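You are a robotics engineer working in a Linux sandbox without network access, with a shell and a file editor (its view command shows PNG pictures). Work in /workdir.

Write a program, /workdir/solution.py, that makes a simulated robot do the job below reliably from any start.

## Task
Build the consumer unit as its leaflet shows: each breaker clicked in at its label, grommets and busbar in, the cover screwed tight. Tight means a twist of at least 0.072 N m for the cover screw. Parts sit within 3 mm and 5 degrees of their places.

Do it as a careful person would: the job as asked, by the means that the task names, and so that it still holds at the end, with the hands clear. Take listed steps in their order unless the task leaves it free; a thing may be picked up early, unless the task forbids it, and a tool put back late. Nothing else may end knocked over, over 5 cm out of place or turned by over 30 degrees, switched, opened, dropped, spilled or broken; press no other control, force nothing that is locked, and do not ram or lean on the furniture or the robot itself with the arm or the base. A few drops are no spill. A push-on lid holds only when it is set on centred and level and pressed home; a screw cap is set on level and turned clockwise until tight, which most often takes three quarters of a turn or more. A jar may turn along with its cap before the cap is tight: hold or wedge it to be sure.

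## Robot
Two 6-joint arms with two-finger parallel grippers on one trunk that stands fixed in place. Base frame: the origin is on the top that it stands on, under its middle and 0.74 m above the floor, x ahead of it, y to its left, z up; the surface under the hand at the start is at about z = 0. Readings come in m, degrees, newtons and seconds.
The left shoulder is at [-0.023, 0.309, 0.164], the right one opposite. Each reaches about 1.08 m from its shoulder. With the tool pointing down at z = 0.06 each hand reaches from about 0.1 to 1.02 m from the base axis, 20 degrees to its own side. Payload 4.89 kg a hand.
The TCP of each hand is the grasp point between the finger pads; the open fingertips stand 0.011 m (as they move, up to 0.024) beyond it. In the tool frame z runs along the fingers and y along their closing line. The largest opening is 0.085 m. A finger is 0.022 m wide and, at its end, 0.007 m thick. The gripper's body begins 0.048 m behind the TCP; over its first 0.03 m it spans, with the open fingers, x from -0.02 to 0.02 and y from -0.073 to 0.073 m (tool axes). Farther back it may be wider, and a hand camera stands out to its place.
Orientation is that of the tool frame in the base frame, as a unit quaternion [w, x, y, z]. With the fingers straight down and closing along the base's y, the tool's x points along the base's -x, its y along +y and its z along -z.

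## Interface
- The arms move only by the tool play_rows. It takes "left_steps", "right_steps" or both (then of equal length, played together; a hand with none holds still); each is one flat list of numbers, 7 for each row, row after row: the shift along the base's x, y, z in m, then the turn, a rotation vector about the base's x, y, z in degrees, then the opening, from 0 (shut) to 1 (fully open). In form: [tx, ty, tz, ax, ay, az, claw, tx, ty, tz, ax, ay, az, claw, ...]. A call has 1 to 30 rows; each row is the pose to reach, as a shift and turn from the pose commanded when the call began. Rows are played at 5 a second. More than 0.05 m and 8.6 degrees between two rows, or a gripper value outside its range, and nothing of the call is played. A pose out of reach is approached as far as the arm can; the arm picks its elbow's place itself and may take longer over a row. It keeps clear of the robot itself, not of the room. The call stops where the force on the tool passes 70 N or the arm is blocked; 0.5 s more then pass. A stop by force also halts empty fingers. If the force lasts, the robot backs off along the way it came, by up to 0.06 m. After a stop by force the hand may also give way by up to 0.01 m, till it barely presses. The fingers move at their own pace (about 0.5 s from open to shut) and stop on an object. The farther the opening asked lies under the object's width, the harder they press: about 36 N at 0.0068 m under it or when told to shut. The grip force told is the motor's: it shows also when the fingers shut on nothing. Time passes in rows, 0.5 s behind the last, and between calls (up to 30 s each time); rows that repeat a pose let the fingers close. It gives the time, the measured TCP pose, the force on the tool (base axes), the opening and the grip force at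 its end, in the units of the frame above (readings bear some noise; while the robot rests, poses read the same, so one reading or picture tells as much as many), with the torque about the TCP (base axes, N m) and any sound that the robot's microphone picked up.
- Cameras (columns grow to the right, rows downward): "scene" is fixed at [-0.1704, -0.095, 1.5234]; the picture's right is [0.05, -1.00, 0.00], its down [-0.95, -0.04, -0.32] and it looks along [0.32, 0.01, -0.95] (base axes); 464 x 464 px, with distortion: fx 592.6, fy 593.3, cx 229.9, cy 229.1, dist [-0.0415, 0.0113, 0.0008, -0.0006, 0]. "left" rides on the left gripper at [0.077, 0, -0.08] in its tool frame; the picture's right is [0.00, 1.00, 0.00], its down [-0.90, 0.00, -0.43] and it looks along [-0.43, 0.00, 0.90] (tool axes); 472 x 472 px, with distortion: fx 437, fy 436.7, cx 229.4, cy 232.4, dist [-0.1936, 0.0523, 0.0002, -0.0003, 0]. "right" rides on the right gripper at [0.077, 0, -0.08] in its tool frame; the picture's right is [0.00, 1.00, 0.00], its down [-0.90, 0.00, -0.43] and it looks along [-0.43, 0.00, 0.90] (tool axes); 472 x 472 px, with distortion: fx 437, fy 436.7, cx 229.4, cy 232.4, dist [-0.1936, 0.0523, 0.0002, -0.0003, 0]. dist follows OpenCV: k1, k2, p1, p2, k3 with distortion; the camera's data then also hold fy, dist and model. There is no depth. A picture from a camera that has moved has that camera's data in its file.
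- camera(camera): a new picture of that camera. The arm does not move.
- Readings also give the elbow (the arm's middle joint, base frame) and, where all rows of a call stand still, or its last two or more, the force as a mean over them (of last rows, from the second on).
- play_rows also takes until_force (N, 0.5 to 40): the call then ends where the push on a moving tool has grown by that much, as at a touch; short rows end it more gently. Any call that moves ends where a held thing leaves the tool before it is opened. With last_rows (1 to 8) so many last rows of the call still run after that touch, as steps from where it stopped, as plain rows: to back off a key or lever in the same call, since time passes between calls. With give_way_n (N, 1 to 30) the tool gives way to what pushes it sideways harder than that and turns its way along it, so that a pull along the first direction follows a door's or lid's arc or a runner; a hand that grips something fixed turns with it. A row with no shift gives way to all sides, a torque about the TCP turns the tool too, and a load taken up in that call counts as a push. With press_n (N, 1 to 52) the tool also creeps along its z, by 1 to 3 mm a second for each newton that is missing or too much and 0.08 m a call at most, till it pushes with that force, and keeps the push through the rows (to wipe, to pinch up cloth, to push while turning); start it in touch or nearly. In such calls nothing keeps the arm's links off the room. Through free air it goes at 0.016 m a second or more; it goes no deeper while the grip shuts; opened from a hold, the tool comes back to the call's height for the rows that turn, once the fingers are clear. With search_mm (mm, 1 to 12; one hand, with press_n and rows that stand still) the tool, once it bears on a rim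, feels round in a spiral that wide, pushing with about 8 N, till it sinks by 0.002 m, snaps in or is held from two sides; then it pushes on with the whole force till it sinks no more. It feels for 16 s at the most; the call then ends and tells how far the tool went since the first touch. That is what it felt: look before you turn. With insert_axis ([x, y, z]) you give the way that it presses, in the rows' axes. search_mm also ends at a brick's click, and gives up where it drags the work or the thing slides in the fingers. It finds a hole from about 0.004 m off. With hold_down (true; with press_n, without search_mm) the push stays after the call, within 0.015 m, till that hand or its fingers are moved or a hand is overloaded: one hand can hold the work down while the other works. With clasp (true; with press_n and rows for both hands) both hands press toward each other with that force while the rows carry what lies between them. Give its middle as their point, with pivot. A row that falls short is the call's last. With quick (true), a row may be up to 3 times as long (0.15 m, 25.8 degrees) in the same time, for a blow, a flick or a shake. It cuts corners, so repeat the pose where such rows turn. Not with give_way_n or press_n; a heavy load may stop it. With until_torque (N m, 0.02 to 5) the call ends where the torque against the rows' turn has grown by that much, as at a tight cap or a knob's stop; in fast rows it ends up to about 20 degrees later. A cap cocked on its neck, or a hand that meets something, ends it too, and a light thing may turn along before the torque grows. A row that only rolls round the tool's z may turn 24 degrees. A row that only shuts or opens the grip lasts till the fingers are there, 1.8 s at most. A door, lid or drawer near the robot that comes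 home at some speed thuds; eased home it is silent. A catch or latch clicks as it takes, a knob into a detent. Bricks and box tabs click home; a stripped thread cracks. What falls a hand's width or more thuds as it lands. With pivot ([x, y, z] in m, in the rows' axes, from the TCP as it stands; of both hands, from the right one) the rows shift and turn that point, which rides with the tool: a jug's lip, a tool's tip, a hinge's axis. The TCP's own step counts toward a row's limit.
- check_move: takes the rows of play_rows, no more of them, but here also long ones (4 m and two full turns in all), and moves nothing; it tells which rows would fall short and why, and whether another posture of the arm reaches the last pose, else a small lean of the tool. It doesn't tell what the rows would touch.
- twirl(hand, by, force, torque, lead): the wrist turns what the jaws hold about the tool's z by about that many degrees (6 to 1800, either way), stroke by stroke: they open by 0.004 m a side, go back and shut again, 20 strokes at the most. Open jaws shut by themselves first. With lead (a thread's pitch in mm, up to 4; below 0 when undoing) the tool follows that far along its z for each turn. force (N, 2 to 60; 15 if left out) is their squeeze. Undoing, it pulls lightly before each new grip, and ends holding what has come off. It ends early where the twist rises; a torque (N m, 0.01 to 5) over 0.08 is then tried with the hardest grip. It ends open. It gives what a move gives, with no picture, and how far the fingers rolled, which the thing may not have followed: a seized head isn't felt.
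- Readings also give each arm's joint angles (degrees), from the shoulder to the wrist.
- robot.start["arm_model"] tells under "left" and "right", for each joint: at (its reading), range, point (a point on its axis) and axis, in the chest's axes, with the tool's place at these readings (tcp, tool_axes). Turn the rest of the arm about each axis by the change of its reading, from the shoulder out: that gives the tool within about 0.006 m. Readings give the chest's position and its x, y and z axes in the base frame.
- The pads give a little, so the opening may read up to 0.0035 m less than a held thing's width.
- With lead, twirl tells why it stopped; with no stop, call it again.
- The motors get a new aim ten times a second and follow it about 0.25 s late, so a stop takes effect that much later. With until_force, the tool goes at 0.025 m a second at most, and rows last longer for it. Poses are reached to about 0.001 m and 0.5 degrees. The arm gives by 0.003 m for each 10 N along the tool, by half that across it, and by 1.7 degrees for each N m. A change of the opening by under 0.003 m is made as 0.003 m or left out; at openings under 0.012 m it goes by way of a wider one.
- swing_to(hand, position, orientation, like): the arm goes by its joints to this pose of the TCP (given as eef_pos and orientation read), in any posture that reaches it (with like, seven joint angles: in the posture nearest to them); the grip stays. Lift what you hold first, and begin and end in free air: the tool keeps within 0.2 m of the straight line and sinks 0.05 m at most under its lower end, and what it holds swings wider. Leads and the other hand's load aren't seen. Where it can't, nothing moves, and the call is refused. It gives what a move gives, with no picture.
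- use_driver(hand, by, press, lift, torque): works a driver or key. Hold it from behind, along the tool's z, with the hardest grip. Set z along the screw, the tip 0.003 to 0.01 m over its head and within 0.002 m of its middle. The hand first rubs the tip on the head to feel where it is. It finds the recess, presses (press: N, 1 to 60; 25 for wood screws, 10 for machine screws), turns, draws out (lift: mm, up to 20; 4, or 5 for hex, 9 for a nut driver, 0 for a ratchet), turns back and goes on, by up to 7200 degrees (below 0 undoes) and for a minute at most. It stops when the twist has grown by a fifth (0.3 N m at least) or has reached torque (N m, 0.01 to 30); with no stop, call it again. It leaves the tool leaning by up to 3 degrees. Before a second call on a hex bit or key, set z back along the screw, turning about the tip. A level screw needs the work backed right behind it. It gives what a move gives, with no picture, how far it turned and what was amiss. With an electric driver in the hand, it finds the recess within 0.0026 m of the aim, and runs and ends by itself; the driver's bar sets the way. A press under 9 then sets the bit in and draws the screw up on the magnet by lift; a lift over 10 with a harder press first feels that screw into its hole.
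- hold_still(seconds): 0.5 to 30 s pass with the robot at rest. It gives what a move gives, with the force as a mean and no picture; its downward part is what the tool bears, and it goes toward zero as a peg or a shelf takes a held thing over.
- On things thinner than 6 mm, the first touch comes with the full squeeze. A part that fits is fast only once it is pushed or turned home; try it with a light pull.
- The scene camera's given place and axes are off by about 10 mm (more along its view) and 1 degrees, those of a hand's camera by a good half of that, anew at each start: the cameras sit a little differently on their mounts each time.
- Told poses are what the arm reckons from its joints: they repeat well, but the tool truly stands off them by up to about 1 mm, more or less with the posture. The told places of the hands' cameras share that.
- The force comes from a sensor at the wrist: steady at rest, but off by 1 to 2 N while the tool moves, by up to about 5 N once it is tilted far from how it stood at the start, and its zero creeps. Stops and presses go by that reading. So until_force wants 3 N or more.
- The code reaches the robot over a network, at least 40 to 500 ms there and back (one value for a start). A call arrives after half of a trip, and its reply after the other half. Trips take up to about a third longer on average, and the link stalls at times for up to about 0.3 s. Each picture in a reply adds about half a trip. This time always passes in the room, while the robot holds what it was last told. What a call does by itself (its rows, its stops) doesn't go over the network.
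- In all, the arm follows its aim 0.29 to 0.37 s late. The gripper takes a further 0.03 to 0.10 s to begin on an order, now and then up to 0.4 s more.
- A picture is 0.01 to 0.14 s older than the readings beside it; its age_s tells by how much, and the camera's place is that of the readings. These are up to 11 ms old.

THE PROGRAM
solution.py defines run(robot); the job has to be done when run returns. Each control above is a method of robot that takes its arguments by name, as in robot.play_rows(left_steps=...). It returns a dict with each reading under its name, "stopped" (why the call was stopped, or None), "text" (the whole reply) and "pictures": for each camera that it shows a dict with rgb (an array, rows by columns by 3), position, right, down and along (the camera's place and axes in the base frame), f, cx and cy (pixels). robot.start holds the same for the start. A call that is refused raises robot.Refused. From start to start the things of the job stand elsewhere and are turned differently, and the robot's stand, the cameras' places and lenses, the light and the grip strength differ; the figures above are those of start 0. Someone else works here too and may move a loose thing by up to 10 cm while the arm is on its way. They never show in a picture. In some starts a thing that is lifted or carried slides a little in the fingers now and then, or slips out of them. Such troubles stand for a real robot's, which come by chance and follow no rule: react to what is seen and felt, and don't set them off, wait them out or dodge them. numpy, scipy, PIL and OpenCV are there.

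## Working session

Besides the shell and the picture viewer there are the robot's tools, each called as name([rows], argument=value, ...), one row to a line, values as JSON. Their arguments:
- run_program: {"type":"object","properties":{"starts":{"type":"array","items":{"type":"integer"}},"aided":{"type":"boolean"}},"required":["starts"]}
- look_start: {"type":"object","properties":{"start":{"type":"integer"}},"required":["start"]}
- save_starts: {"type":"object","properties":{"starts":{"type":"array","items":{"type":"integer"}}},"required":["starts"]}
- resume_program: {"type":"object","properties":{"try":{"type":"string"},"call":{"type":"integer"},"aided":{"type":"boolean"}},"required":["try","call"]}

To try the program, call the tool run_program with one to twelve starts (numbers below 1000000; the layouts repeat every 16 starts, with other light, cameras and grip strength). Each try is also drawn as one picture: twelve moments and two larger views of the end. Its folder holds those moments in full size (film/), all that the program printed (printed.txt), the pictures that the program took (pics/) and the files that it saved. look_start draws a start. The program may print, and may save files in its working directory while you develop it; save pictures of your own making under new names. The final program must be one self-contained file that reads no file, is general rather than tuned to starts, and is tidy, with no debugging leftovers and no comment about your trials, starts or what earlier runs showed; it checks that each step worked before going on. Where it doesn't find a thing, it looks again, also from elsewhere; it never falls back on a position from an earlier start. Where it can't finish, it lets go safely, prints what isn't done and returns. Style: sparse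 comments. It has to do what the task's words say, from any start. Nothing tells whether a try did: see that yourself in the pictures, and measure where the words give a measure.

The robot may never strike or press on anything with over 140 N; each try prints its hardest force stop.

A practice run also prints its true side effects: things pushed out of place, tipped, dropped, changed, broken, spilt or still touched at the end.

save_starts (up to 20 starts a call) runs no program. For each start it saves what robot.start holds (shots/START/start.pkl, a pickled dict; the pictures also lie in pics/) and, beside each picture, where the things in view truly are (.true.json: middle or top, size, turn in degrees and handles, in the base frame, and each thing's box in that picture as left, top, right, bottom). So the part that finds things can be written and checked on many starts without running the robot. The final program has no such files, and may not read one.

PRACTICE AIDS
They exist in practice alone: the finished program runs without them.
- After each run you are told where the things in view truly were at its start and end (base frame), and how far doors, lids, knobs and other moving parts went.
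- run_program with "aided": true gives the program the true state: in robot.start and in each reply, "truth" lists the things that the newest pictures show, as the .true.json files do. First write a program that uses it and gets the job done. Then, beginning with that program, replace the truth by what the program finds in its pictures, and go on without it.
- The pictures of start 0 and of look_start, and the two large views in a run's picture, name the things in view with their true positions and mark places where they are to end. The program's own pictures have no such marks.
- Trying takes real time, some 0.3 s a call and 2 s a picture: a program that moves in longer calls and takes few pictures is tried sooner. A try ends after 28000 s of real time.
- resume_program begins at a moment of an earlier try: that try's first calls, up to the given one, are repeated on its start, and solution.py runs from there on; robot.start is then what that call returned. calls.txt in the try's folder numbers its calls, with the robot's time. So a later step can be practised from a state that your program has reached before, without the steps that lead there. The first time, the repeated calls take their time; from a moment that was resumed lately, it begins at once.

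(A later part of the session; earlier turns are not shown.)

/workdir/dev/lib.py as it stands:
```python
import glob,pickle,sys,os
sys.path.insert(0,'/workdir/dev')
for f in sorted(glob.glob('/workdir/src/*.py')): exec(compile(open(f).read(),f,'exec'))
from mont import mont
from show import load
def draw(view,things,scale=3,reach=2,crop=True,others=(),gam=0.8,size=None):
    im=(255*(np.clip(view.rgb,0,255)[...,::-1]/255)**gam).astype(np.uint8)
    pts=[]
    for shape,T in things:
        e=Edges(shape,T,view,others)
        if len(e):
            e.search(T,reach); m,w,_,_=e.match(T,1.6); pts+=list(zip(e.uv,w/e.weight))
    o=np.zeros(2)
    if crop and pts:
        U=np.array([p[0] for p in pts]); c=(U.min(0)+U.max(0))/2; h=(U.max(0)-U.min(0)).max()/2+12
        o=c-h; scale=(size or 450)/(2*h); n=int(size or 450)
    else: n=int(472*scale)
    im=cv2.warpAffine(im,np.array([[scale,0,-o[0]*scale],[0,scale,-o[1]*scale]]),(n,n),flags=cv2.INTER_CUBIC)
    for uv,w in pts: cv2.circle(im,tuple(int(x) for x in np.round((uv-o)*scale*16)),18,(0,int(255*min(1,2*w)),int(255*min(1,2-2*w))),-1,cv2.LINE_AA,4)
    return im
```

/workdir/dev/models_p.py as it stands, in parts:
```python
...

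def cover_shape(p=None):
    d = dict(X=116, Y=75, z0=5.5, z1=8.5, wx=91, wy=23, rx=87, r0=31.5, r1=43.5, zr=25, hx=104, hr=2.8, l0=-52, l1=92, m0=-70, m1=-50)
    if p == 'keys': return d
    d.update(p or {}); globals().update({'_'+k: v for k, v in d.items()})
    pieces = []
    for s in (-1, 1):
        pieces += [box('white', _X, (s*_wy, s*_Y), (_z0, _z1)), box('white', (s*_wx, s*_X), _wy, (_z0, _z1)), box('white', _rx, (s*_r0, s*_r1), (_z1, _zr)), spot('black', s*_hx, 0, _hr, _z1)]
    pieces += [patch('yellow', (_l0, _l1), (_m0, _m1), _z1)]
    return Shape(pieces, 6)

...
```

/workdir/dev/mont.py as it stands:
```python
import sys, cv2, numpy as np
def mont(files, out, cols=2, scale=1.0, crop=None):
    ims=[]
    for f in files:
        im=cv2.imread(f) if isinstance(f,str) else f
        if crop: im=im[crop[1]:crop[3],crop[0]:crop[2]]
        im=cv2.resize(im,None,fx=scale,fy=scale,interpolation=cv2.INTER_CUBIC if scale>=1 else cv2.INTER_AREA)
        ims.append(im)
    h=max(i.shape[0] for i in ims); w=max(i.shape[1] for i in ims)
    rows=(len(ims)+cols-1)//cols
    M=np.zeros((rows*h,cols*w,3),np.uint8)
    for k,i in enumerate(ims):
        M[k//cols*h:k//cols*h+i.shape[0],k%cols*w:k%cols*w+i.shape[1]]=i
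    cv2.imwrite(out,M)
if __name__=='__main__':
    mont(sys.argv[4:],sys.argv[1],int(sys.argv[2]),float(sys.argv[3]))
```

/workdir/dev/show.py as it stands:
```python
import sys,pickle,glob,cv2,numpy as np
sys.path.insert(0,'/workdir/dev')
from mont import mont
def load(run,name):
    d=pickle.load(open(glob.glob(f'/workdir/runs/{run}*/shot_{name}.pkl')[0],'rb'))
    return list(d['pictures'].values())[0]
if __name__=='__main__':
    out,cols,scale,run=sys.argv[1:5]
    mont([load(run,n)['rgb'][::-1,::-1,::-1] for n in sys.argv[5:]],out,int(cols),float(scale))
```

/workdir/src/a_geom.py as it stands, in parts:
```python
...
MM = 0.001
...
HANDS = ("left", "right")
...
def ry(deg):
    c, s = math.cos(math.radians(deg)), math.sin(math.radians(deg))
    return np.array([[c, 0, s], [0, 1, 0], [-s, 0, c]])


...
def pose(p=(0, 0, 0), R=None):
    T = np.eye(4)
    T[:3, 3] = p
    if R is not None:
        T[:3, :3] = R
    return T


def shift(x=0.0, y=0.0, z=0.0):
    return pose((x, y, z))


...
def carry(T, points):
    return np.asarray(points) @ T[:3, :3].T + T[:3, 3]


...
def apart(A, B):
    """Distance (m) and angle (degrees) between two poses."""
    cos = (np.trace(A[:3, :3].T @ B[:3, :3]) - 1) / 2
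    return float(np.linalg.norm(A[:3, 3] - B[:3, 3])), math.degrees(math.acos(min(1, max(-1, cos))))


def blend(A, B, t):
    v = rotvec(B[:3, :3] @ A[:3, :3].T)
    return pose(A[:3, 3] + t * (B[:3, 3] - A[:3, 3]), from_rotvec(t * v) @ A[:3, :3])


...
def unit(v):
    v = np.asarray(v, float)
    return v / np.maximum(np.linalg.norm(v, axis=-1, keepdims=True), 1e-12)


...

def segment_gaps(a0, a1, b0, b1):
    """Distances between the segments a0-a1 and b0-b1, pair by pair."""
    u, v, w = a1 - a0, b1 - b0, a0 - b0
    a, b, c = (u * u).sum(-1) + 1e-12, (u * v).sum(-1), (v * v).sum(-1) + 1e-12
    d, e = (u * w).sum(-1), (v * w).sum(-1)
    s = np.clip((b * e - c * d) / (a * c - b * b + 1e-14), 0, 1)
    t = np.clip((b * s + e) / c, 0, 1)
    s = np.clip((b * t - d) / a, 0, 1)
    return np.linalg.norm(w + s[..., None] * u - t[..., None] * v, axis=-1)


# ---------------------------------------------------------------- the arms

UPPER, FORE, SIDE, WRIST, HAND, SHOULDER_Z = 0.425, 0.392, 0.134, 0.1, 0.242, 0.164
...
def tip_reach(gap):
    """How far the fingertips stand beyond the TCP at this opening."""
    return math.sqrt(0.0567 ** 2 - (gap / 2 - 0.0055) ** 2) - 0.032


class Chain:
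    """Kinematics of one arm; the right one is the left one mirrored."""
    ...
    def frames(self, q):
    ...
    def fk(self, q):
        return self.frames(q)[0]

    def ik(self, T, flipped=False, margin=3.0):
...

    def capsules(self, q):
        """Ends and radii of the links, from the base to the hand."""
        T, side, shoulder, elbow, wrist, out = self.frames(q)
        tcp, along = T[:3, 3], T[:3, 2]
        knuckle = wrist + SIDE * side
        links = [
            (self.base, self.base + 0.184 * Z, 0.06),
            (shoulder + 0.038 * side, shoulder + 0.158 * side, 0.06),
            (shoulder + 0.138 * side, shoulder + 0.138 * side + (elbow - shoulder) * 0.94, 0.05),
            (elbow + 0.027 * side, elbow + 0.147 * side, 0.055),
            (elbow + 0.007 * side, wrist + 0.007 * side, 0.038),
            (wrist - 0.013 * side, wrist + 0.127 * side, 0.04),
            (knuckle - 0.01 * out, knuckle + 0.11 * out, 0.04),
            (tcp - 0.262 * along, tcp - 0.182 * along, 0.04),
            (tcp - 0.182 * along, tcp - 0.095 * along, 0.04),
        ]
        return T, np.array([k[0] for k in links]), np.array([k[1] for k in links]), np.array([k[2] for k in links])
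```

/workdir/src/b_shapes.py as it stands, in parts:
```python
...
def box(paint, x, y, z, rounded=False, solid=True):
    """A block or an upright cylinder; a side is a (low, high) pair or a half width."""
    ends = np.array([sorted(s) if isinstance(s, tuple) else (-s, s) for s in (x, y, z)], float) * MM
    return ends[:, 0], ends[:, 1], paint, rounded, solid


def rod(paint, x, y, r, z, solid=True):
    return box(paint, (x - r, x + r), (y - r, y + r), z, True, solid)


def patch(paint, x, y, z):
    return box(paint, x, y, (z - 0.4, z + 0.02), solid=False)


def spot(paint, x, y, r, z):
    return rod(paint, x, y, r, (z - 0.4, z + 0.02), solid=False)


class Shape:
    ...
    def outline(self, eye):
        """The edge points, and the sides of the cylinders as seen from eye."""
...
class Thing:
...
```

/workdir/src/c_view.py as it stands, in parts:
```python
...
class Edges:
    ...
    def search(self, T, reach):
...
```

View /workdir/v/a.png

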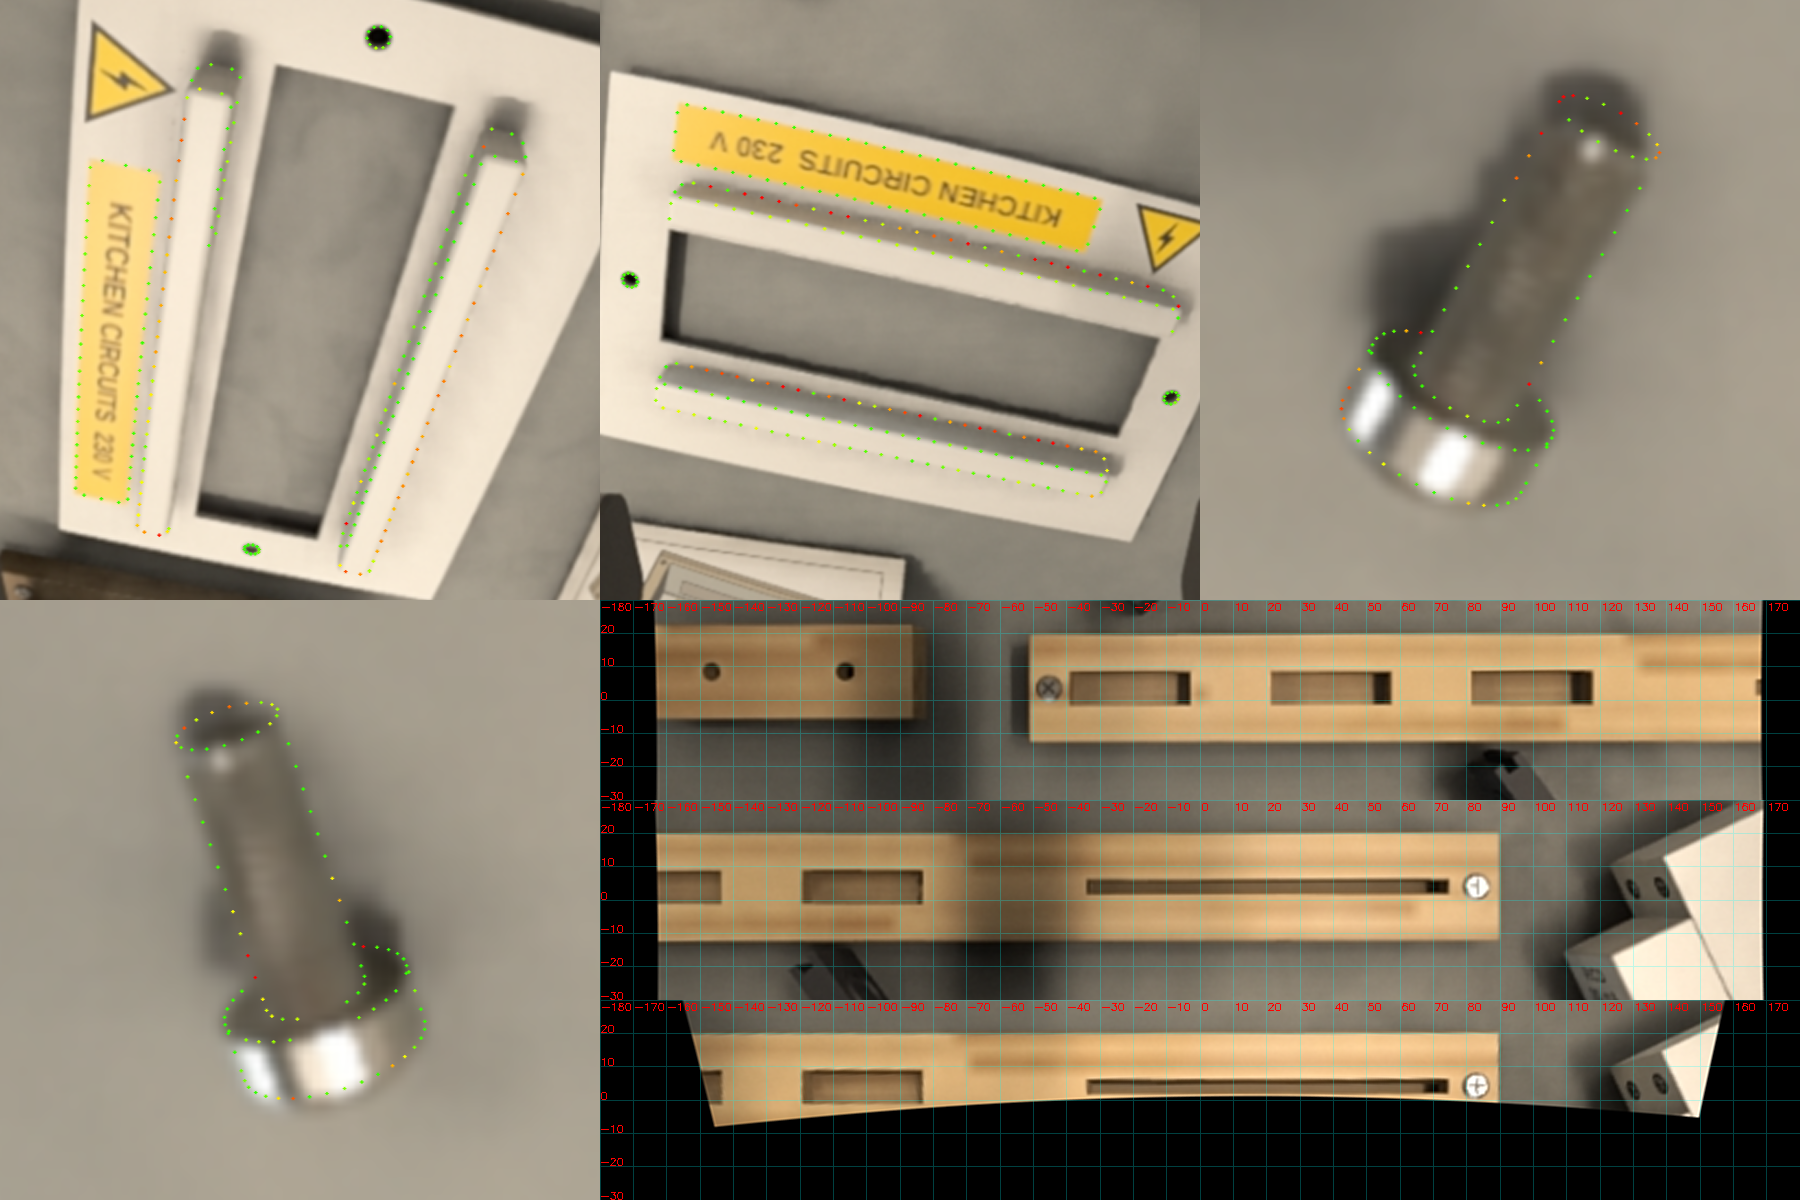

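```bash
cd /workdir; cat >> src/b_shapes.py <<'E'


# Each part's frame is the one it has in the finished unit: x along the rail, y to the far wall, z up.

def breaker_shape(ways, paint):
    w = 9 * ways - 0.25
    pieces = [box("white", w, 41, (4.5, 45.5)), box("white", w, 22.1, (45.5, 70.7))]
    pieces += [box("white", w, (s * 17.7, s * 41), (0, 4.5)) for s in (-1, 1)]
    if paint:
        pieces += [patch(paint, w - 1.5, (-19, 1), 70.7), box(paint, w - 2.5, (-14.6, -8.2), (70.7, 80))]
        for x in (np.arange(ways) - (ways - 1) / 2) * 18:
            pieces += [spot("black", x, s * 29.3, 2.8, 45.8) for s in (-1, 1)]
            pieces += [patch("black", (x - 3.7, x + 3.7), (-36.7, -33.3), 45.5)]
    return Shape(pieces)


def base_shape():
    far = (72, 74.9)
    pieces = [box("wood", 135.8, 84.9, (0, 11.3)), box("white", 115.9, 74.9, (11.3, 14.2)),
              box("white", 115.9, (-74.9, -72), (14.2, 82)), box("white", 115.9, far, (14.2, 54)),
              box("steel", 90.3, 17.3, (14.2, 21.7))]
    for s in (-1, 1):
        pieces += [box("white", (s * 113, s * 115.9), 74.9, (14.2, 82)),
                   box("white", (s * 90.3, s * 115.9), 10, (14.2, 82)), spot("black", s * 104, 0, 2.5, 82),
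                   box("white", (s * 14.1, s * 45.9), far, (54, 82)),
                   box("white", (s * 74.1, s * 115.9), far, (54, 82))]
    pieces += [patch("grey", (k * 25 - 6, k * 25 + 6), 2.5, 21.7) for k in range(-3, 4)]
    return Shape(pieces, 6)


def cover_shape():
    pieces = [patch("yellow", (-52, 92), (-68.9, -49), 2.6)]
    for s in (-1, 1):
        pieces = [box("white", 115.9, (s * 23.3, s * 74.8), (0, 2.6)),
                  box("white", (s * 90.7, s * 115.9), 23.3, (0, 2.6)),
                  box("white", 86.9, (s * 31.4, s * 42.5), (2.6, 17.8)),
                  spot("black", s * 104, 0, 2.9, 2.6)] + pieces
    return Shape(pieces[::-1][1:][::-1] + pieces[-1:], 6)
E
python3 - <<'E'
s=open('/workdir/src/b_shapes.py').read()
i=s.index('def cover_shape')
s=s[:i]+'''def cover_shape():
    pieces = []
    for s in (-1, 1):
        pieces += [box("white", 115.9, (s * 23.3, s * 74.8), (0, 2.6)),
                   box("white", (s * 90.7, s * 115.9), 23.3, (0, 2.6)),
                   box("white", 86.9, (s * 31.4, s * 42.5), (2.6, 17.8)), spot("black", s * 104, 0, 2.9, 2.6)]
    return Shape(pieces + [patch("yellow", (-52, 92), (-68.9, -49), 2.6)], 6)


BASE, COVER = base_shape(), cover_shape()
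GROMMET = Shape([box("black", 13.7, 1.8, (3, 30.2))]
                + [box("black", 17, (s * 1.8, s * 4.5), (0, 30.2)) for s in (-1, 1)], 2)
BUSBAR = Shape([box("grey", 52.8, 4.4, (9.5, 13.9)), box("grey", 10.7, 4, (13.9, 26.6))]
               + [box("copper", (x - 3, x + 3), 1, (0, 9.5)) for x in range(-45, 46, 18)], 2.5)
SCREW = Shape([rod("steel", 0, 0, 4.45, (0, 3.2)), rod("steel", 0, 0, 2.4, (-14, 0))], 1.2)
RACK = Shape([box("wood", 170, 16, (0, 14)), patch("copper", (45.5, 154.5), 2.2, 14)]
             + [patch("copper", (x - 18, x + 18), 5, 14) for x in (-140, -80, -20)], 6)
HOLDER = Shape([box("wood", 40, 14, (0, 16))] + [spot("black", x, 0, 2.7, 16) for x in (-20, 20)], 4)
BLOCK = Shape([box("wood", 52.5, 35, (0, 70))], 5)
DRIVER = Shape([box("yellow", 20, 20, (96, 219)), rod("black", 0, 0, 14, (86, 96)), rod("steel", 0, 0, 3, (0, 86)),
                box("red", 4, (-33, -20), (98, 106))], 4)
'''
open('/workdir/src/b_shapes.py','w').write(s)
s=open('/workdir/src/a_geom.py').read()
i=s.index('def segment_gaps'); j=s.index('# ---------------------------------------------------------------- the arms')
s=s[:i]+'''def aiming(z, y):
    """The rotation with this z axis and, as nearly as may be, this y axis."""
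    z = unit(z)
    x = unit(np.cross(y, z))
    return np.c_[x, np.cross(z, x), z]


'''+s[j:]
s=s[:s.index('    def capsules')].rstrip()+'\n'
open('/workdir/src/a_geom.py','w').write(s)
E
cat > src/d_room.py <<'E'


# ---------------------------------------------------------------- clearances

class Solids:
    """Posed blocks and cylinders, to measure distances to."""

    def __init__(self, things):
        rows = [(t.T[:3, :3], carry(t.T, t.shape.mid[k]), t.shape.half[k], t.shape.round[k])
                for t in things for k in np.flatnonzero(t.shape.solid)]
        R, mid, self.half, self.round = (np.array(c) for c in zip(*rows))
        self.axes = np.concatenate(R, 1)
        self.offset = np.einsum("mij,mi->mj", R, mid).ravel()

    def gaps(self, balls):
        d = np.abs(balls[:, :3] @ self.axes - self.offset).reshape(len(balls), -1, 3)
        d[:, self.round, 0] = np.hypot(d[:, self.round, 0], d[:, self.round, 1])
        d[:, self.round, 1] = 0
        d -= self.half
        out = np.maximum(d, 0)
        return (np.sqrt((out * out).sum(-1)) + np.minimum(d.max(-1), 0)).min(1) - balls[:, 3]


def moved(T, balls):
    return np.c_[carry(T, balls[:, :3]), balls[:, 3]]


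def hand_balls(gap):
    """Balls that fill the gripper in the tool frame; the bulky ones have some room to spare."""
    tip, g = tip_reach(gap) / MM, gap / 2 / MM
    balls = [(0, 0, -105, 42), (0, 0, -140, 45), (83, 0, -92, 23), (58, 0, -103, 12),
             (-43, 0, -81, 21), (-43, 0, -99, 21), (0, 0, -67, 22)]
    for s in (-1, 1):
        balls += [(x, s * (g + 3.6), tip - z, 3.6) for x in (-7.4, 0, 7.4) for z in (3.6, 11, 18, 26, 34)]
        balls += [(x, s * (g + y), tip, 0) for x in (-11, 11) for y in (0, 7.2)]
        balls += [(0, s * (g + 7), tip - z, 7.5) for z in (13, 22, 31)]
        balls += [(x, s * (g + y), tip - z, 10) for x in (-10, 10) for y, z in ((8, 49), (20, 48))]
        balls += [(0, s * 24, -72, 23), (0, s * 56, -68, 18), (0, s * (36 + 0.6 * g), tip - 66, 17)]
    return np.array(balls) * MM


def part_balls(shape):
    """Small balls along the edges of a carried part."""
    P = shape.outline(shape.centre + X)[0]
    _, first = np.unique(np.round(P / 0.008), axis=0, return_index=True)
    P = np.r_[P[first], shape.corners] if not shape.round[shape.solid].any() else P[::2]
    return np.c_[P, np.zeros(len(P))]


def finger_shape(gap):
    tip, g = tip_reach(gap) / MM, gap / 2 / MM
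    pieces = []
    for s in (-1, 1):
        pieces += [box("black", 11.8, (s * (g - 0.7), s * (g + 8.5)), (tip - 39, tip + 0.8)),
                   box("black", 9, (s * g, s * (g + 15)), (tip - 39, tip - 3)),
                   box("black", 20, (s * (g - 2), s * (g + 32)), (-70, tip - 34))]
    return Shape(pieces, 1000)


def tube(r, length):
    return Shape([rod("grey", 0, 0, r, (0, length))], 1000)


FOOT = Shape([rod("grey", 0, 0, 76, (0, 30)), rod("grey", 0, 0, 64, (0, 232))], 1000)
HOUSING, UPPER_TUBE, ELBOW, FORE_TUBE = tube(63, 150), tube(52, 425), tube(60, 270), tube(44, 392)
WRIST_TUBE, KNUCKLE = tube(42, 250), tube(42, 160)
GRIPPER = Shape([rod("grey", 0, 0, 42, (-300, -78)), box("grey", 21, 74, (-90, 25)),
                 box("grey", (-57, 102), 20, (-112, -70))], 1000)
MAST = [Thing("mast", Shape([rod("grey", 0, 0, 48, (0, 80)), box("grey", (-100, 68), 28, (80, 104))], 1000), pose()),
        Thing("mast", tube(18, 1100), pose((0, 0, 0.1), ry(-14)))]
SELF_MARGIN = 0.016


def arm_things(chain, q):
    """The links, from the base to the hand."""
    T, side, shoulder, elbow, wrist, out = chain.frames(q)
    across = aiming(side, Z)
    links = [(FOOT, pose(chain.base)), (HOUSING, pose(shoulder + 0.062 * side, across)),
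             (UPPER_TUBE, pose(shoulder + 0.138 * side, aiming(elbow - shoulder, side))),
             (FORE_TUBE, pose(elbow + 0.007 * side, aiming(wrist - elbow, side))),
             (ELBOW, pose(elbow - 0.058 * side, across)), (WRIST_TUBE, pose(wrist - 0.06 * side, across)),
             (KNUCKLE, pose(wrist + SIDE * side - 0.055 * out, aiming(out, side))), (GRIPPER, T)]
    return [Thing("arm", shape, place) for shape, place in links]


def arm_balls(chain, q):
    """The tool pose, and balls along the upper arm, the forearm and the wrist."""
    T, side, shoulder, elbow, wrist, out = chain.frames(q)
    knuckle, top = wrist + SIDE * side, T[:3, 3] - HAND * T[:3, 2]

    def row(a, b, n, r):
        return np.c_[a + np.linspace(0, 1, n)[:, None] * (b - a), np.full(n, r)]

    upper = [row(shoulder + 0.1 * side, shoulder + 0.175 * side, 3, 0.066),
             row(shoulder + 0.138 * side, elbow + 0.138 * side, 8, 0.06), row(elbow - 0.02 * side, elbow + 0.17 * side, 4, 0.07)]
    fore = row(elbow, wrist, 9, 0.052)
    joints = [row(wrist - 0.025 * side, knuckle, 5, 0.05), row(knuckle - 0.025 * out, top, 4, 0.05),
              row(top - 0.025 * T[:3, 2], top + 0.07 * T[:3, 2], 4, 0.05)]
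    return T, np.concatenate(upper), fore, np.concatenate(joints)


class Space:
    """Tells how clear of the room and of the robot a posture of one arm is."""

    def __init__(self, chain, things, other_arm, gap, load=None):
        self.chain = chain
        self.room, self.robot = Solids(things), Solids(other_arm + MAST)
        self.hand, self.load = hand_balls(gap), np.zeros((0, 4)) if load is None else load

    def of_hand(self, T):
        balls = moved(T, np.r_[self.hand, self.load])
        return min(self.room.gaps(balls).min(), (balls[:, 2] - balls[:, 3]).min())

    def of_arm(self, q):
        T, upper, fore, wrist = arm_balls(self.chain, q)
        links = np.r_[upper, fore, wrist]
        ends = np.r_[wrist, moved(T, self.hand), moved(T, self.load)]
        own = arm_things(self.chain, q)
        bulk = np.where(np.r_[ends[:, 3], links[:, 3]] > 0.015, 0.007, 0)
        robot = min((self.robot.gaps(np.r_[ends, links]) + bulk).min(),
                    (Solids(own[:3]).gaps(ends) + bulk[:len(ends)]).min(),
                    Solids(own[3:4]).gaps(ends[len(wrist):]).min() + 0.007)
        return min(robot - SELF_MARGIN, self.room.gaps(links).min(), (links[:, 2] - links[:, 3]).min())

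    def clear(self, q):
        return min(self.of_hand(self.chain.fk(q)), self.of_arm(q))
E
cat > dev/fitself.py <<'E'
from lib import *
import re,collections,time
out,last,start=pickle.load(open('/workdir/runs/006_start2/probe.pkl','rb'))
ch={h:Chain(start['arm_model'][h],np.array(start['chest position'])) for h in HANDS}
qr=np.delete(last['right_joint angles'],2)
sp=Space(ch['left'],[Thing('x',BLOCK,shift(5))],arm_things(ch['right'],qr),0.085)
res=collections.defaultdict(list); t0=time.time(); n=0; free=[]
for k,(Ts,t) in enumerate(out):
    m=re.search(r'\(row (\d+): (.*?); short by ([\d.]+) m and ([\d.]+)',t)
    if not m:
        q=ch['left'].ik(Ts[-1],margin=0)
        if q is not None: free.append(round(sp.of_arm(q)*1000))
        continue
    if 'meet' not in m[2]: continue
    i=int(m[1])-1
    if i<3: continue
    d,a=apart(Ts[i-1],Ts[i]); f=1-float(m[3])/d
    q=ch['left'].ik(blend(Ts[i-1],Ts[i],f),margin=0)
    if q is None: continue
    res['other' if k>=360 else 'mast' if k>=260 else 'self'].append(round(sp.of_arm(q)*1000)); n+=1
print((time.time()-t0)/n)
for k in res: print(k,np.percentile(res[k],[0,5,25,50,75,90,95,100]))
print(sorted(free)[:20])
E
python3 dev/fitself.py
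```

```text
0.0012141878642733135
self [-27.   -15.55  -3.     2.     8.    10.    11.    16.  ]
mast [-32.  -29.2 -18.  -16.  -13.   -0.6   4.2  13. ]
other [-35.   -26.3  -21.25 -14.    -6.75  -1.7    1.3    5.  ]
[-27, -26, -25, -24, -20, -19, -17, -14, -13, -13, -12, -11, -11, -10, -9, -8, -8, -7, -6, -6]
```

```bash
cd /workdir; ls; ls dev src runs; wc -l src/*.py; cat src/a_geom.py
```

```text
dev
pics
runs
shots
solution.py
src
start0
v
dev:
cal0.pkl
cal0.py
e1.py
fitself.py
lib.py
m2.py
measure.py
models_p.py
mont.py
show.py
tab.py
vis0.py
x0.py

runs:
002_start5
003_start0
004_start0
005_start0
006_start2

src:
a_geom.py
b_shapes.py
c_view.py
d_room.py
  158 src/a_geom.py
  162 src/b_shapes.py
  150 src/c_view.py
  126 src/d_room.py
  596 total
import itertools
import math

import cv2
import numpy as np
from scipy.spatial.transform import Rotation

MM = 0.001
X, Y, Z = np.eye(3)
DOWN = np.diag([-1.0, 1.0, -1.0])
HANDS = ("left", "right")


# ---------------------------------------------------------------- geometry

def rx(deg):
    c, s = math.cos(math.radians(deg)), math.sin(math.radians(deg))
    return np.array([[1, 0, 0], [0, c, -s], [0, s, c]])


def ry(deg):
    c, s = math.cos(math.radians(deg)), math.sin(math.radians(deg))
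    return np.array([[c, 0, s], [0, 1, 0], [-s, 0, c]])


def rz(deg):
    c, s = math.cos(math.radians(deg)), math.sin(math.radians(deg))
    return np.array([[c, -s, 0], [s, c, 0], [0, 0, 1]])


def pose(p=(0, 0, 0), R=None):
    T = np.eye(4)
    T[:3, 3] = p
    if R is not None:
        T[:3, :3] = R
    return T


def shift(x=0.0, y=0.0, z=0.0):
    return pose((x, y, z))


def turn(R):
    return pose(R=R)


def inv(T):
    return pose(-T[:3, :3].T @ T[:3, 3], T[:3, :3].T)


def carry(T, points):
    return np.asarray(points) @ T[:3, :3].T + T[:3, 3]


def from_rotvec(v):
    return cv2.Rodrigues(np.asarray(v, float))[0]


def rotvec(R):
    return Rotation.from_matrix(R).as_rotvec()


def apart(A, B):
    """Distance (m) and angle (degrees) between two poses."""
    cos = (np.trace(A[:3, :3].T @ B[:3, :3]) - 1) / 2
    return float(np.linalg.norm(A[:3, 3] - B[:3, 3])), math.degrees(math.acos(min(1, max(-1, cos))))


def blend(A, B, t):
    v = rotvec(B[:3, :3] @ A[:3, :3].T)
    return pose(A[:3, 3] + t * (B[:3, 3] - A[:3, 3]), from_rotvec(t * v) @ A[:3, :3])


def line(A, B, step=0.02, angle=6.0):
    d, a = apart(A, B)
    n = max(1, math.ceil(max(d / step, a / angle)))
    return [blend(A, B, (k + 1) / n) for k in range(n)]


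def unit(v):
    v = np.asarray(v, float)
    return v / np.maximum(np.linalg.norm(v, axis=-1, keepdims=True), 1e-12)


def wrap(deg):
    return (deg + 180) % 360 - 180


def heading(v):
    return math.degrees(math.atan2(v[1], v[0]))


def aiming(z, y):
    """The rotation with this z axis and, as nearly as may be, this y axis."""
    z = unit(z)
    x = unit(np.cross(y, z))
    return np.c_[x, np.cross(z, x), z]


# ---------------------------------------------------------------- the arms

UPPER, FORE, SIDE, WRIST, HAND, SHOULDER_Z = 0.425, 0.392, 0.134, 0.1, 0.242, 0.164
FULL_GAP = 0.085


def tip_reach(gap):
    """How far the fingertips stand beyond the TCP at this opening."""
    return math.sqrt(0.0567 ** 2 - (gap / 2 - 0.0055) ** 2) - 0.032


class Chain:
    """Kinematics of one arm; the right one is the left one mirrored."""

    def __init__(self, model, chest):
        self.base = (np.array(model["point"][0]) + chest) * [1, 1, 0]
        self.mirror = np.diag([1.0, np.sign(self.base[1]), 1.0])
        self.limits = np.delete(np.array(model["range"]), 2, 0)

    def frames(self, q):
        R1 = rz(-q[0])
        side = -R1[:, 1]
        shoulder = SHOULDER_Z * Z
        elbow = shoulder + UPPER * R1 @ ry(q[1])[:, 2]
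        wrist = elbow + FORE * R1 @ ry(q[1] + q[2])[:, 2]
        Rw = R1 @ ry(q[1] + q[2] - q[3])
        R = Rw @ rx(q[4] - 90) @ rz(q[5]) @ DOWN
        tcp = wrist + SIDE * side + WRIST * Rw[:, 0] + HAND * R[:, 2]
        M = self.mirror
        T = pose(M @ tcp + self.base, M @ R @ M)
        return T, M @ side, M @ shoulder + self.base, M @ elbow + self.base, M @ wrist + self.base, M @ Rw[:, 0]

    def fk(self, q):
        return self.frames(q)[0]

    def ik(self, T, flipped=False, margin=3.0):
        M = self.mirror
        R = M @ T[:3, :3] @ M
        w = M @ (T[:3, 3] - self.base) - HAND * R[:, 2]
        r = math.hypot(w[0], w[1])
        if r < SIDE + 0.004:
            return None
        q1 = wrap(-heading(w) - math.degrees(math.asin(SIDE / r)))
        Q = rz(q1) @ R @ DOWN
        lean = -math.degrees(math.asin(min(1, max(-1, Q[1, 2]))))
        pitch, roll = math.degrees(math.atan2(Q[0, 2], Q[2, 2])), math.degrees(math.atan2(Q[1, 0], Q[1, 1]))
        if flipped:
            lean, pitch, roll = 180 - lean, pitch + 180, roll + 180
        v = rz(q1) @ w - WRIST * ry(pitch)[:, 0] - SHOULDER_Z * Z
        cos = (v[0] ** 2 + v[2] ** 2 - UPPER ** 2 - FORE ** 2) / (2 * UPPER * FORE)
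        if abs(cos) >= 1:
            return None
        bend = math.acos(cos)
        q2 = math.degrees(math.atan2(v[0], v[2]) - math.atan2(FORE * math.sin(bend), UPPER + FORE * cos))
        q3 = math.degrees(bend)
        q = np.array([q1, wrap(q2), q3, wrap(q2 + q3 - pitch - 103) + 103, wrap(lean + 90), wrap(roll)])
        if (q < self.limits[:, 0] + margin).any() or (q > self.limits[:, 1] - margin).any():
            return None
        return q
```

```bash
cd /workdir; cat src/b_shapes.py
```

```text
# ---------------------------------------------------------------- shapes (sizes in mm)

PAINT = {
    "white": (225, 222, 215), "black": (45, 45, 45), "grey": (105, 105, 108), "steel": (150, 148, 145),
    "wood": (205, 165, 110), "copper": (175, 105, 55), "red": (190, 35, 35), "orange": (225, 105, 35),
    "yellow": (230, 185, 40), "green": (35, 140, 65), "blue": (40, 85, 175), "purple": (110, 65, 160),
}


def box(paint, x, y, z, rounded=False, solid=True):
    """A block or an upright cylinder; a side is a (low, high) pair or a half width."""
    ends = np.array([sorted(s) if isinstance(s, tuple) else (-s, s) for s in (x, y, z)], float) * MM
    return ends[:, 0], ends[:, 1], paint, rounded, solid


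def rod(paint, x, y, r, z, solid=True):
    return box(paint, (x - r, x + r), (y - r, y + r), z, True, solid)


def patch(paint, x, y, z):
    return box(paint, x, y, (z - 0.4, z + 0.02), solid=False)


def spot(paint, x, y, r, z):
    return rod(paint, x, y, r, (z - 0.4, z + 0.02), solid=False)


class Shape:
    def __init__(self, pieces, step=3.0):
        self.lo, self.hi = np.array([p[0] for p in pieces]), np.array([p[1] for p in pieces])
        self.colour = np.array([PAINT[p[2]] for p in pieces], float)
        self.paint = np.array([list(PAINT).index(p[2]) for p in pieces])
        self.round = np.array([p[3] for p in pieces])
        self.solid = np.array([p[4] for p in pieces])
        self.mid, self.half = (self.lo + self.hi) / 2, (self.hi - self.lo) / 2
        self.bounds = np.array([self.lo.min(0), self.hi.max(0)])
        self.centre = self.bounds.mean(0)
        self.corners = np.array([c for k in np.flatnonzero(self.solid)
                                 for c in itertools.product(*zip(self.lo[k], self.hi[k]))])
        self.step = step * MM
        self.points, self.tangents = self.trace_edges()

    def paint_at(self, points):
        d = np.abs(points[:, None] - self.mid)
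        in_circle = np.hypot(d[..., 0], d[..., 1]) < self.half[:, 0]
        inside = (d < self.half).all(-1) & (in_circle | ~self.round)
        last = len(self.lo) - 1 - inside[:, ::-1].argmax(1)
        return np.where(inside.any(1), self.paint[last], -1)

    def trace_edges(self):
        """Points on the creases and paint borders, with their directions."""
        rows = []
        for mid, half, rounded in zip(self.mid, self.half, self.round):
            if rounded:
                for a in np.linspace(0, 360, max(10, int(9 * half[0] / self.step)), endpoint=False):
                    R = rz(a)
                    rows += [(mid + half[0] * R[:, 0] + s * half[2] * Z, R[:, 1], R[:, 0], Z) for s in (-1, 1)]
                continue
            for t, u, v in ((X, Y, Z), (Y, Z, X), (Z, X, Y)):
                length = 2 * half @ t
                n = max(1, round(length / self.step)) if length > 1.5 * MM else 0
                rows += [(mid + ((k + 0.5) / n - 0.5) * length * t + (a * u + b * v) * half, t, u, v)
                         for k in range(n) for a in (-1, 1) for b in (-1, 1)]
        P, T, U, V = np.array(rows).transpose(1, 0, 2)
        around = np.array([self.paint_at(P + 0.15 * MM * (a * U + b * V))
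                           for a, b in ((1, 1), (1, -1), (-1, -1), (-1, 1))])
        filled = (around >= 0).sum(0)
        top = np.sort(around, 0)
        real = (filled % 2 == 1) | ((filled == 2) & (top[2] != top[3]))
        _, first = np.unique(np.round(np.c_[P / (0.2 * MM), np.abs(T)][real]), axis=0, return_index=True)
        return P[real][first], T[real][first]

    def outline(self, eye):
        """The edge points, and the sides of the cylinders as seen from eye."""
        P, T = [self.points], [self.tangents]
        for k in np.flatnonzero(self.round & (self.half[:, 2] > MM)):
            side = unit(np.cross(Z, eye - self.mid[k])) * self.half[k, 0]
            n = max(2, round(2 * self.half[k, 2] / self.step))
            axis = self.mid[k] + np.outer((2 * np.arange(n) + 1) / n - 1, Z * self.half[k, 2])
            P += [axis + side, axis - side]
            T += [np.tile(Z, (2 * n, 1))]
        return np.concatenate(P), np.concatenate(T)

    def cast(self, eye, rays):
        """For each ray: how far it gets (in ray lengths), the piece it meets and that face's axis."""
        rays = np.where(np.abs(rays) < 1e-9, 1e-9, rays)[:, None]
        a, b = (self.lo - eye) / rays, (self.hi - eye) / rays
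        near, far = np.minimum(a, b), np.maximum(a, b)
        if self.round.any():
            o, d = (eye - self.mid[self.round])[:, :2], rays[..., :2]
            dd, od = (d * d).sum(-1), (o * d).sum(-1)
            disc = od ** 2 - dd * ((o * o).sum(-1) - self.half[self.round, 0] ** 2)
            root = np.where(disc > 0, np.sqrt(np.abs(disc)), -dd)
            near[:, self.round, :2] = ((-od - root) / dd)[..., None]
            far[:, self.round, :2] = ((-od + root) / dd)[..., None]
        enter = near.max(-1)
        enter = np.where((enter < far.min(-1)) & (enter > 0), enter, np.inf)
        piece = enter.argmin(1)
        n = np.arange(len(piece))
        return enter[n, piece], np.where(np.isfinite(enter[n, piece]), piece, -1), near[n, piece].argmax(-1)


class Thing:
    def __init__(self, name, shape, T):
        self.name, self.shape, self.T = name, shape, T

    @property
    def middle(self):
        return carry(self.T, self.shape.centre)


# Each part's frame is the one it has in the finished unit: x along the rail, y to the far wall, z up.

def breaker_shape(ways, paint):
    w = 9 * ways - 0.25
    pieces = [box("white", w, 41, (4.5, 45.5)), box("white", w, 22.1, (45.5, 70.7))]
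    pieces += [box("white", w, (s * 17.7, s * 41), (0, 4.5)) for s in (-1, 1)]
    if paint:
        pieces += [patch(paint, w - 1.5, (-19, 1), 70.7), box(paint, w - 2.5, (-14.6, -8.2), (70.7, 80))]
        for x in (np.arange(ways) - (ways - 1) / 2) * 18:
            pieces += [spot("black", x, s * 29.3, 2.8, 45.8) for s in (-1, 1)]
            pieces += [patch("black", (x - 3.7, x + 3.7), (-36.7, -33.3), 45.5)]
    return Shape(pieces)


def base_shape():
    far = (72, 74.9)
    pieces = [box("wood", 135.8, 84.9, (0, 11.3)), box("white", 115.9, 74.9, (11.3, 14.2)),
              box("white", 115.9, (-74.9, -72), (14.2, 82)), box("white", 115.9, far, (14.2, 54)),
              box("steel", 90.3, 17.3, (14.2, 21.7))]
    for s in (-1, 1):
        pieces += [box("white", (s * 113, s * 115.9), 74.9, (14.2, 82)),
                   box("white", (s * 90.3, s * 115.9), 10, (14.2, 82)), spot("black", s * 104, 0, 2.5, 82),
                   box("white", (s * 14.1, s * 45.9), far, (54, 82)),
                   box("white", (s * 74.1, s * 115.9), far, (54, 82))]
    pieces += [patch("grey", (k * 25 - 6, k * 25 + 6), 2.5, 21.7) for k in range(-3, 4)]
    return Shape(pieces, 6)


def cover_shape():
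    pieces = []
    for s in (-1, 1):
        pieces += [box("white", 115.9, (s * 23.3, s * 74.8), (0, 2.6)),
                   box("white", (s * 90.7, s * 115.9), 23.3, (0, 2.6)),
                   box("white", 86.9, (s * 31.4, s * 42.5), (2.6, 17.8)), spot("black", s * 104, 0, 2.9, 2.6)]
    return Shape(pieces + [patch("yellow", (-52, 92), (-68.9, -49), 2.6)], 6)


BASE, COVER = base_shape(), cover_shape()
GROMMET = Shape([box("black", 13.7, 1.8, (3, 30.2))]
                + [box("black", 17, (s * 1.8, s * 4.5), (0, 30.2)) for s in (-1, 1)], 2)
BUSBAR = Shape([box("grey", 52.8, 4.4, (9.5, 13.9)), box("grey", 10.7, 4, (13.9, 26.6))]
               + [box("copper", (x - 3, x + 3), 1, (0, 9.5)) for x in range(-45, 46, 18)], 2.5)
SCREW = Shape([rod("steel", 0, 0, 4.45, (0, 3.2)), rod("steel", 0, 0, 2.4, (-14, 0))], 1.2)
RACK = Shape([box("wood", 170, 16, (0, 14)), patch("copper", (45.5, 154.5), 2.2, 14)]
             + [patch("copper", (x - 18, x + 18), 5, 14) for x in (-140, -80, -20)], 6)
HOLDER = Shape([box("wood", 40, 14, (0, 16))] + [spot("black", x, 0, 2.7, 16) for x in (-20, 20)], 4)
BLOCK = Shape([box("wood", 52.5, 35, (0, 70))], 5)
DRIVER = Shape([box("yellow", 20, 20, (96, 219)), rod("black", 0, 0, 14, (86, 96)), rod("steel", 0, 0, 3, (0, 86)),
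                box("red", 4, (-33, -20), (98, 106))], 4)
```

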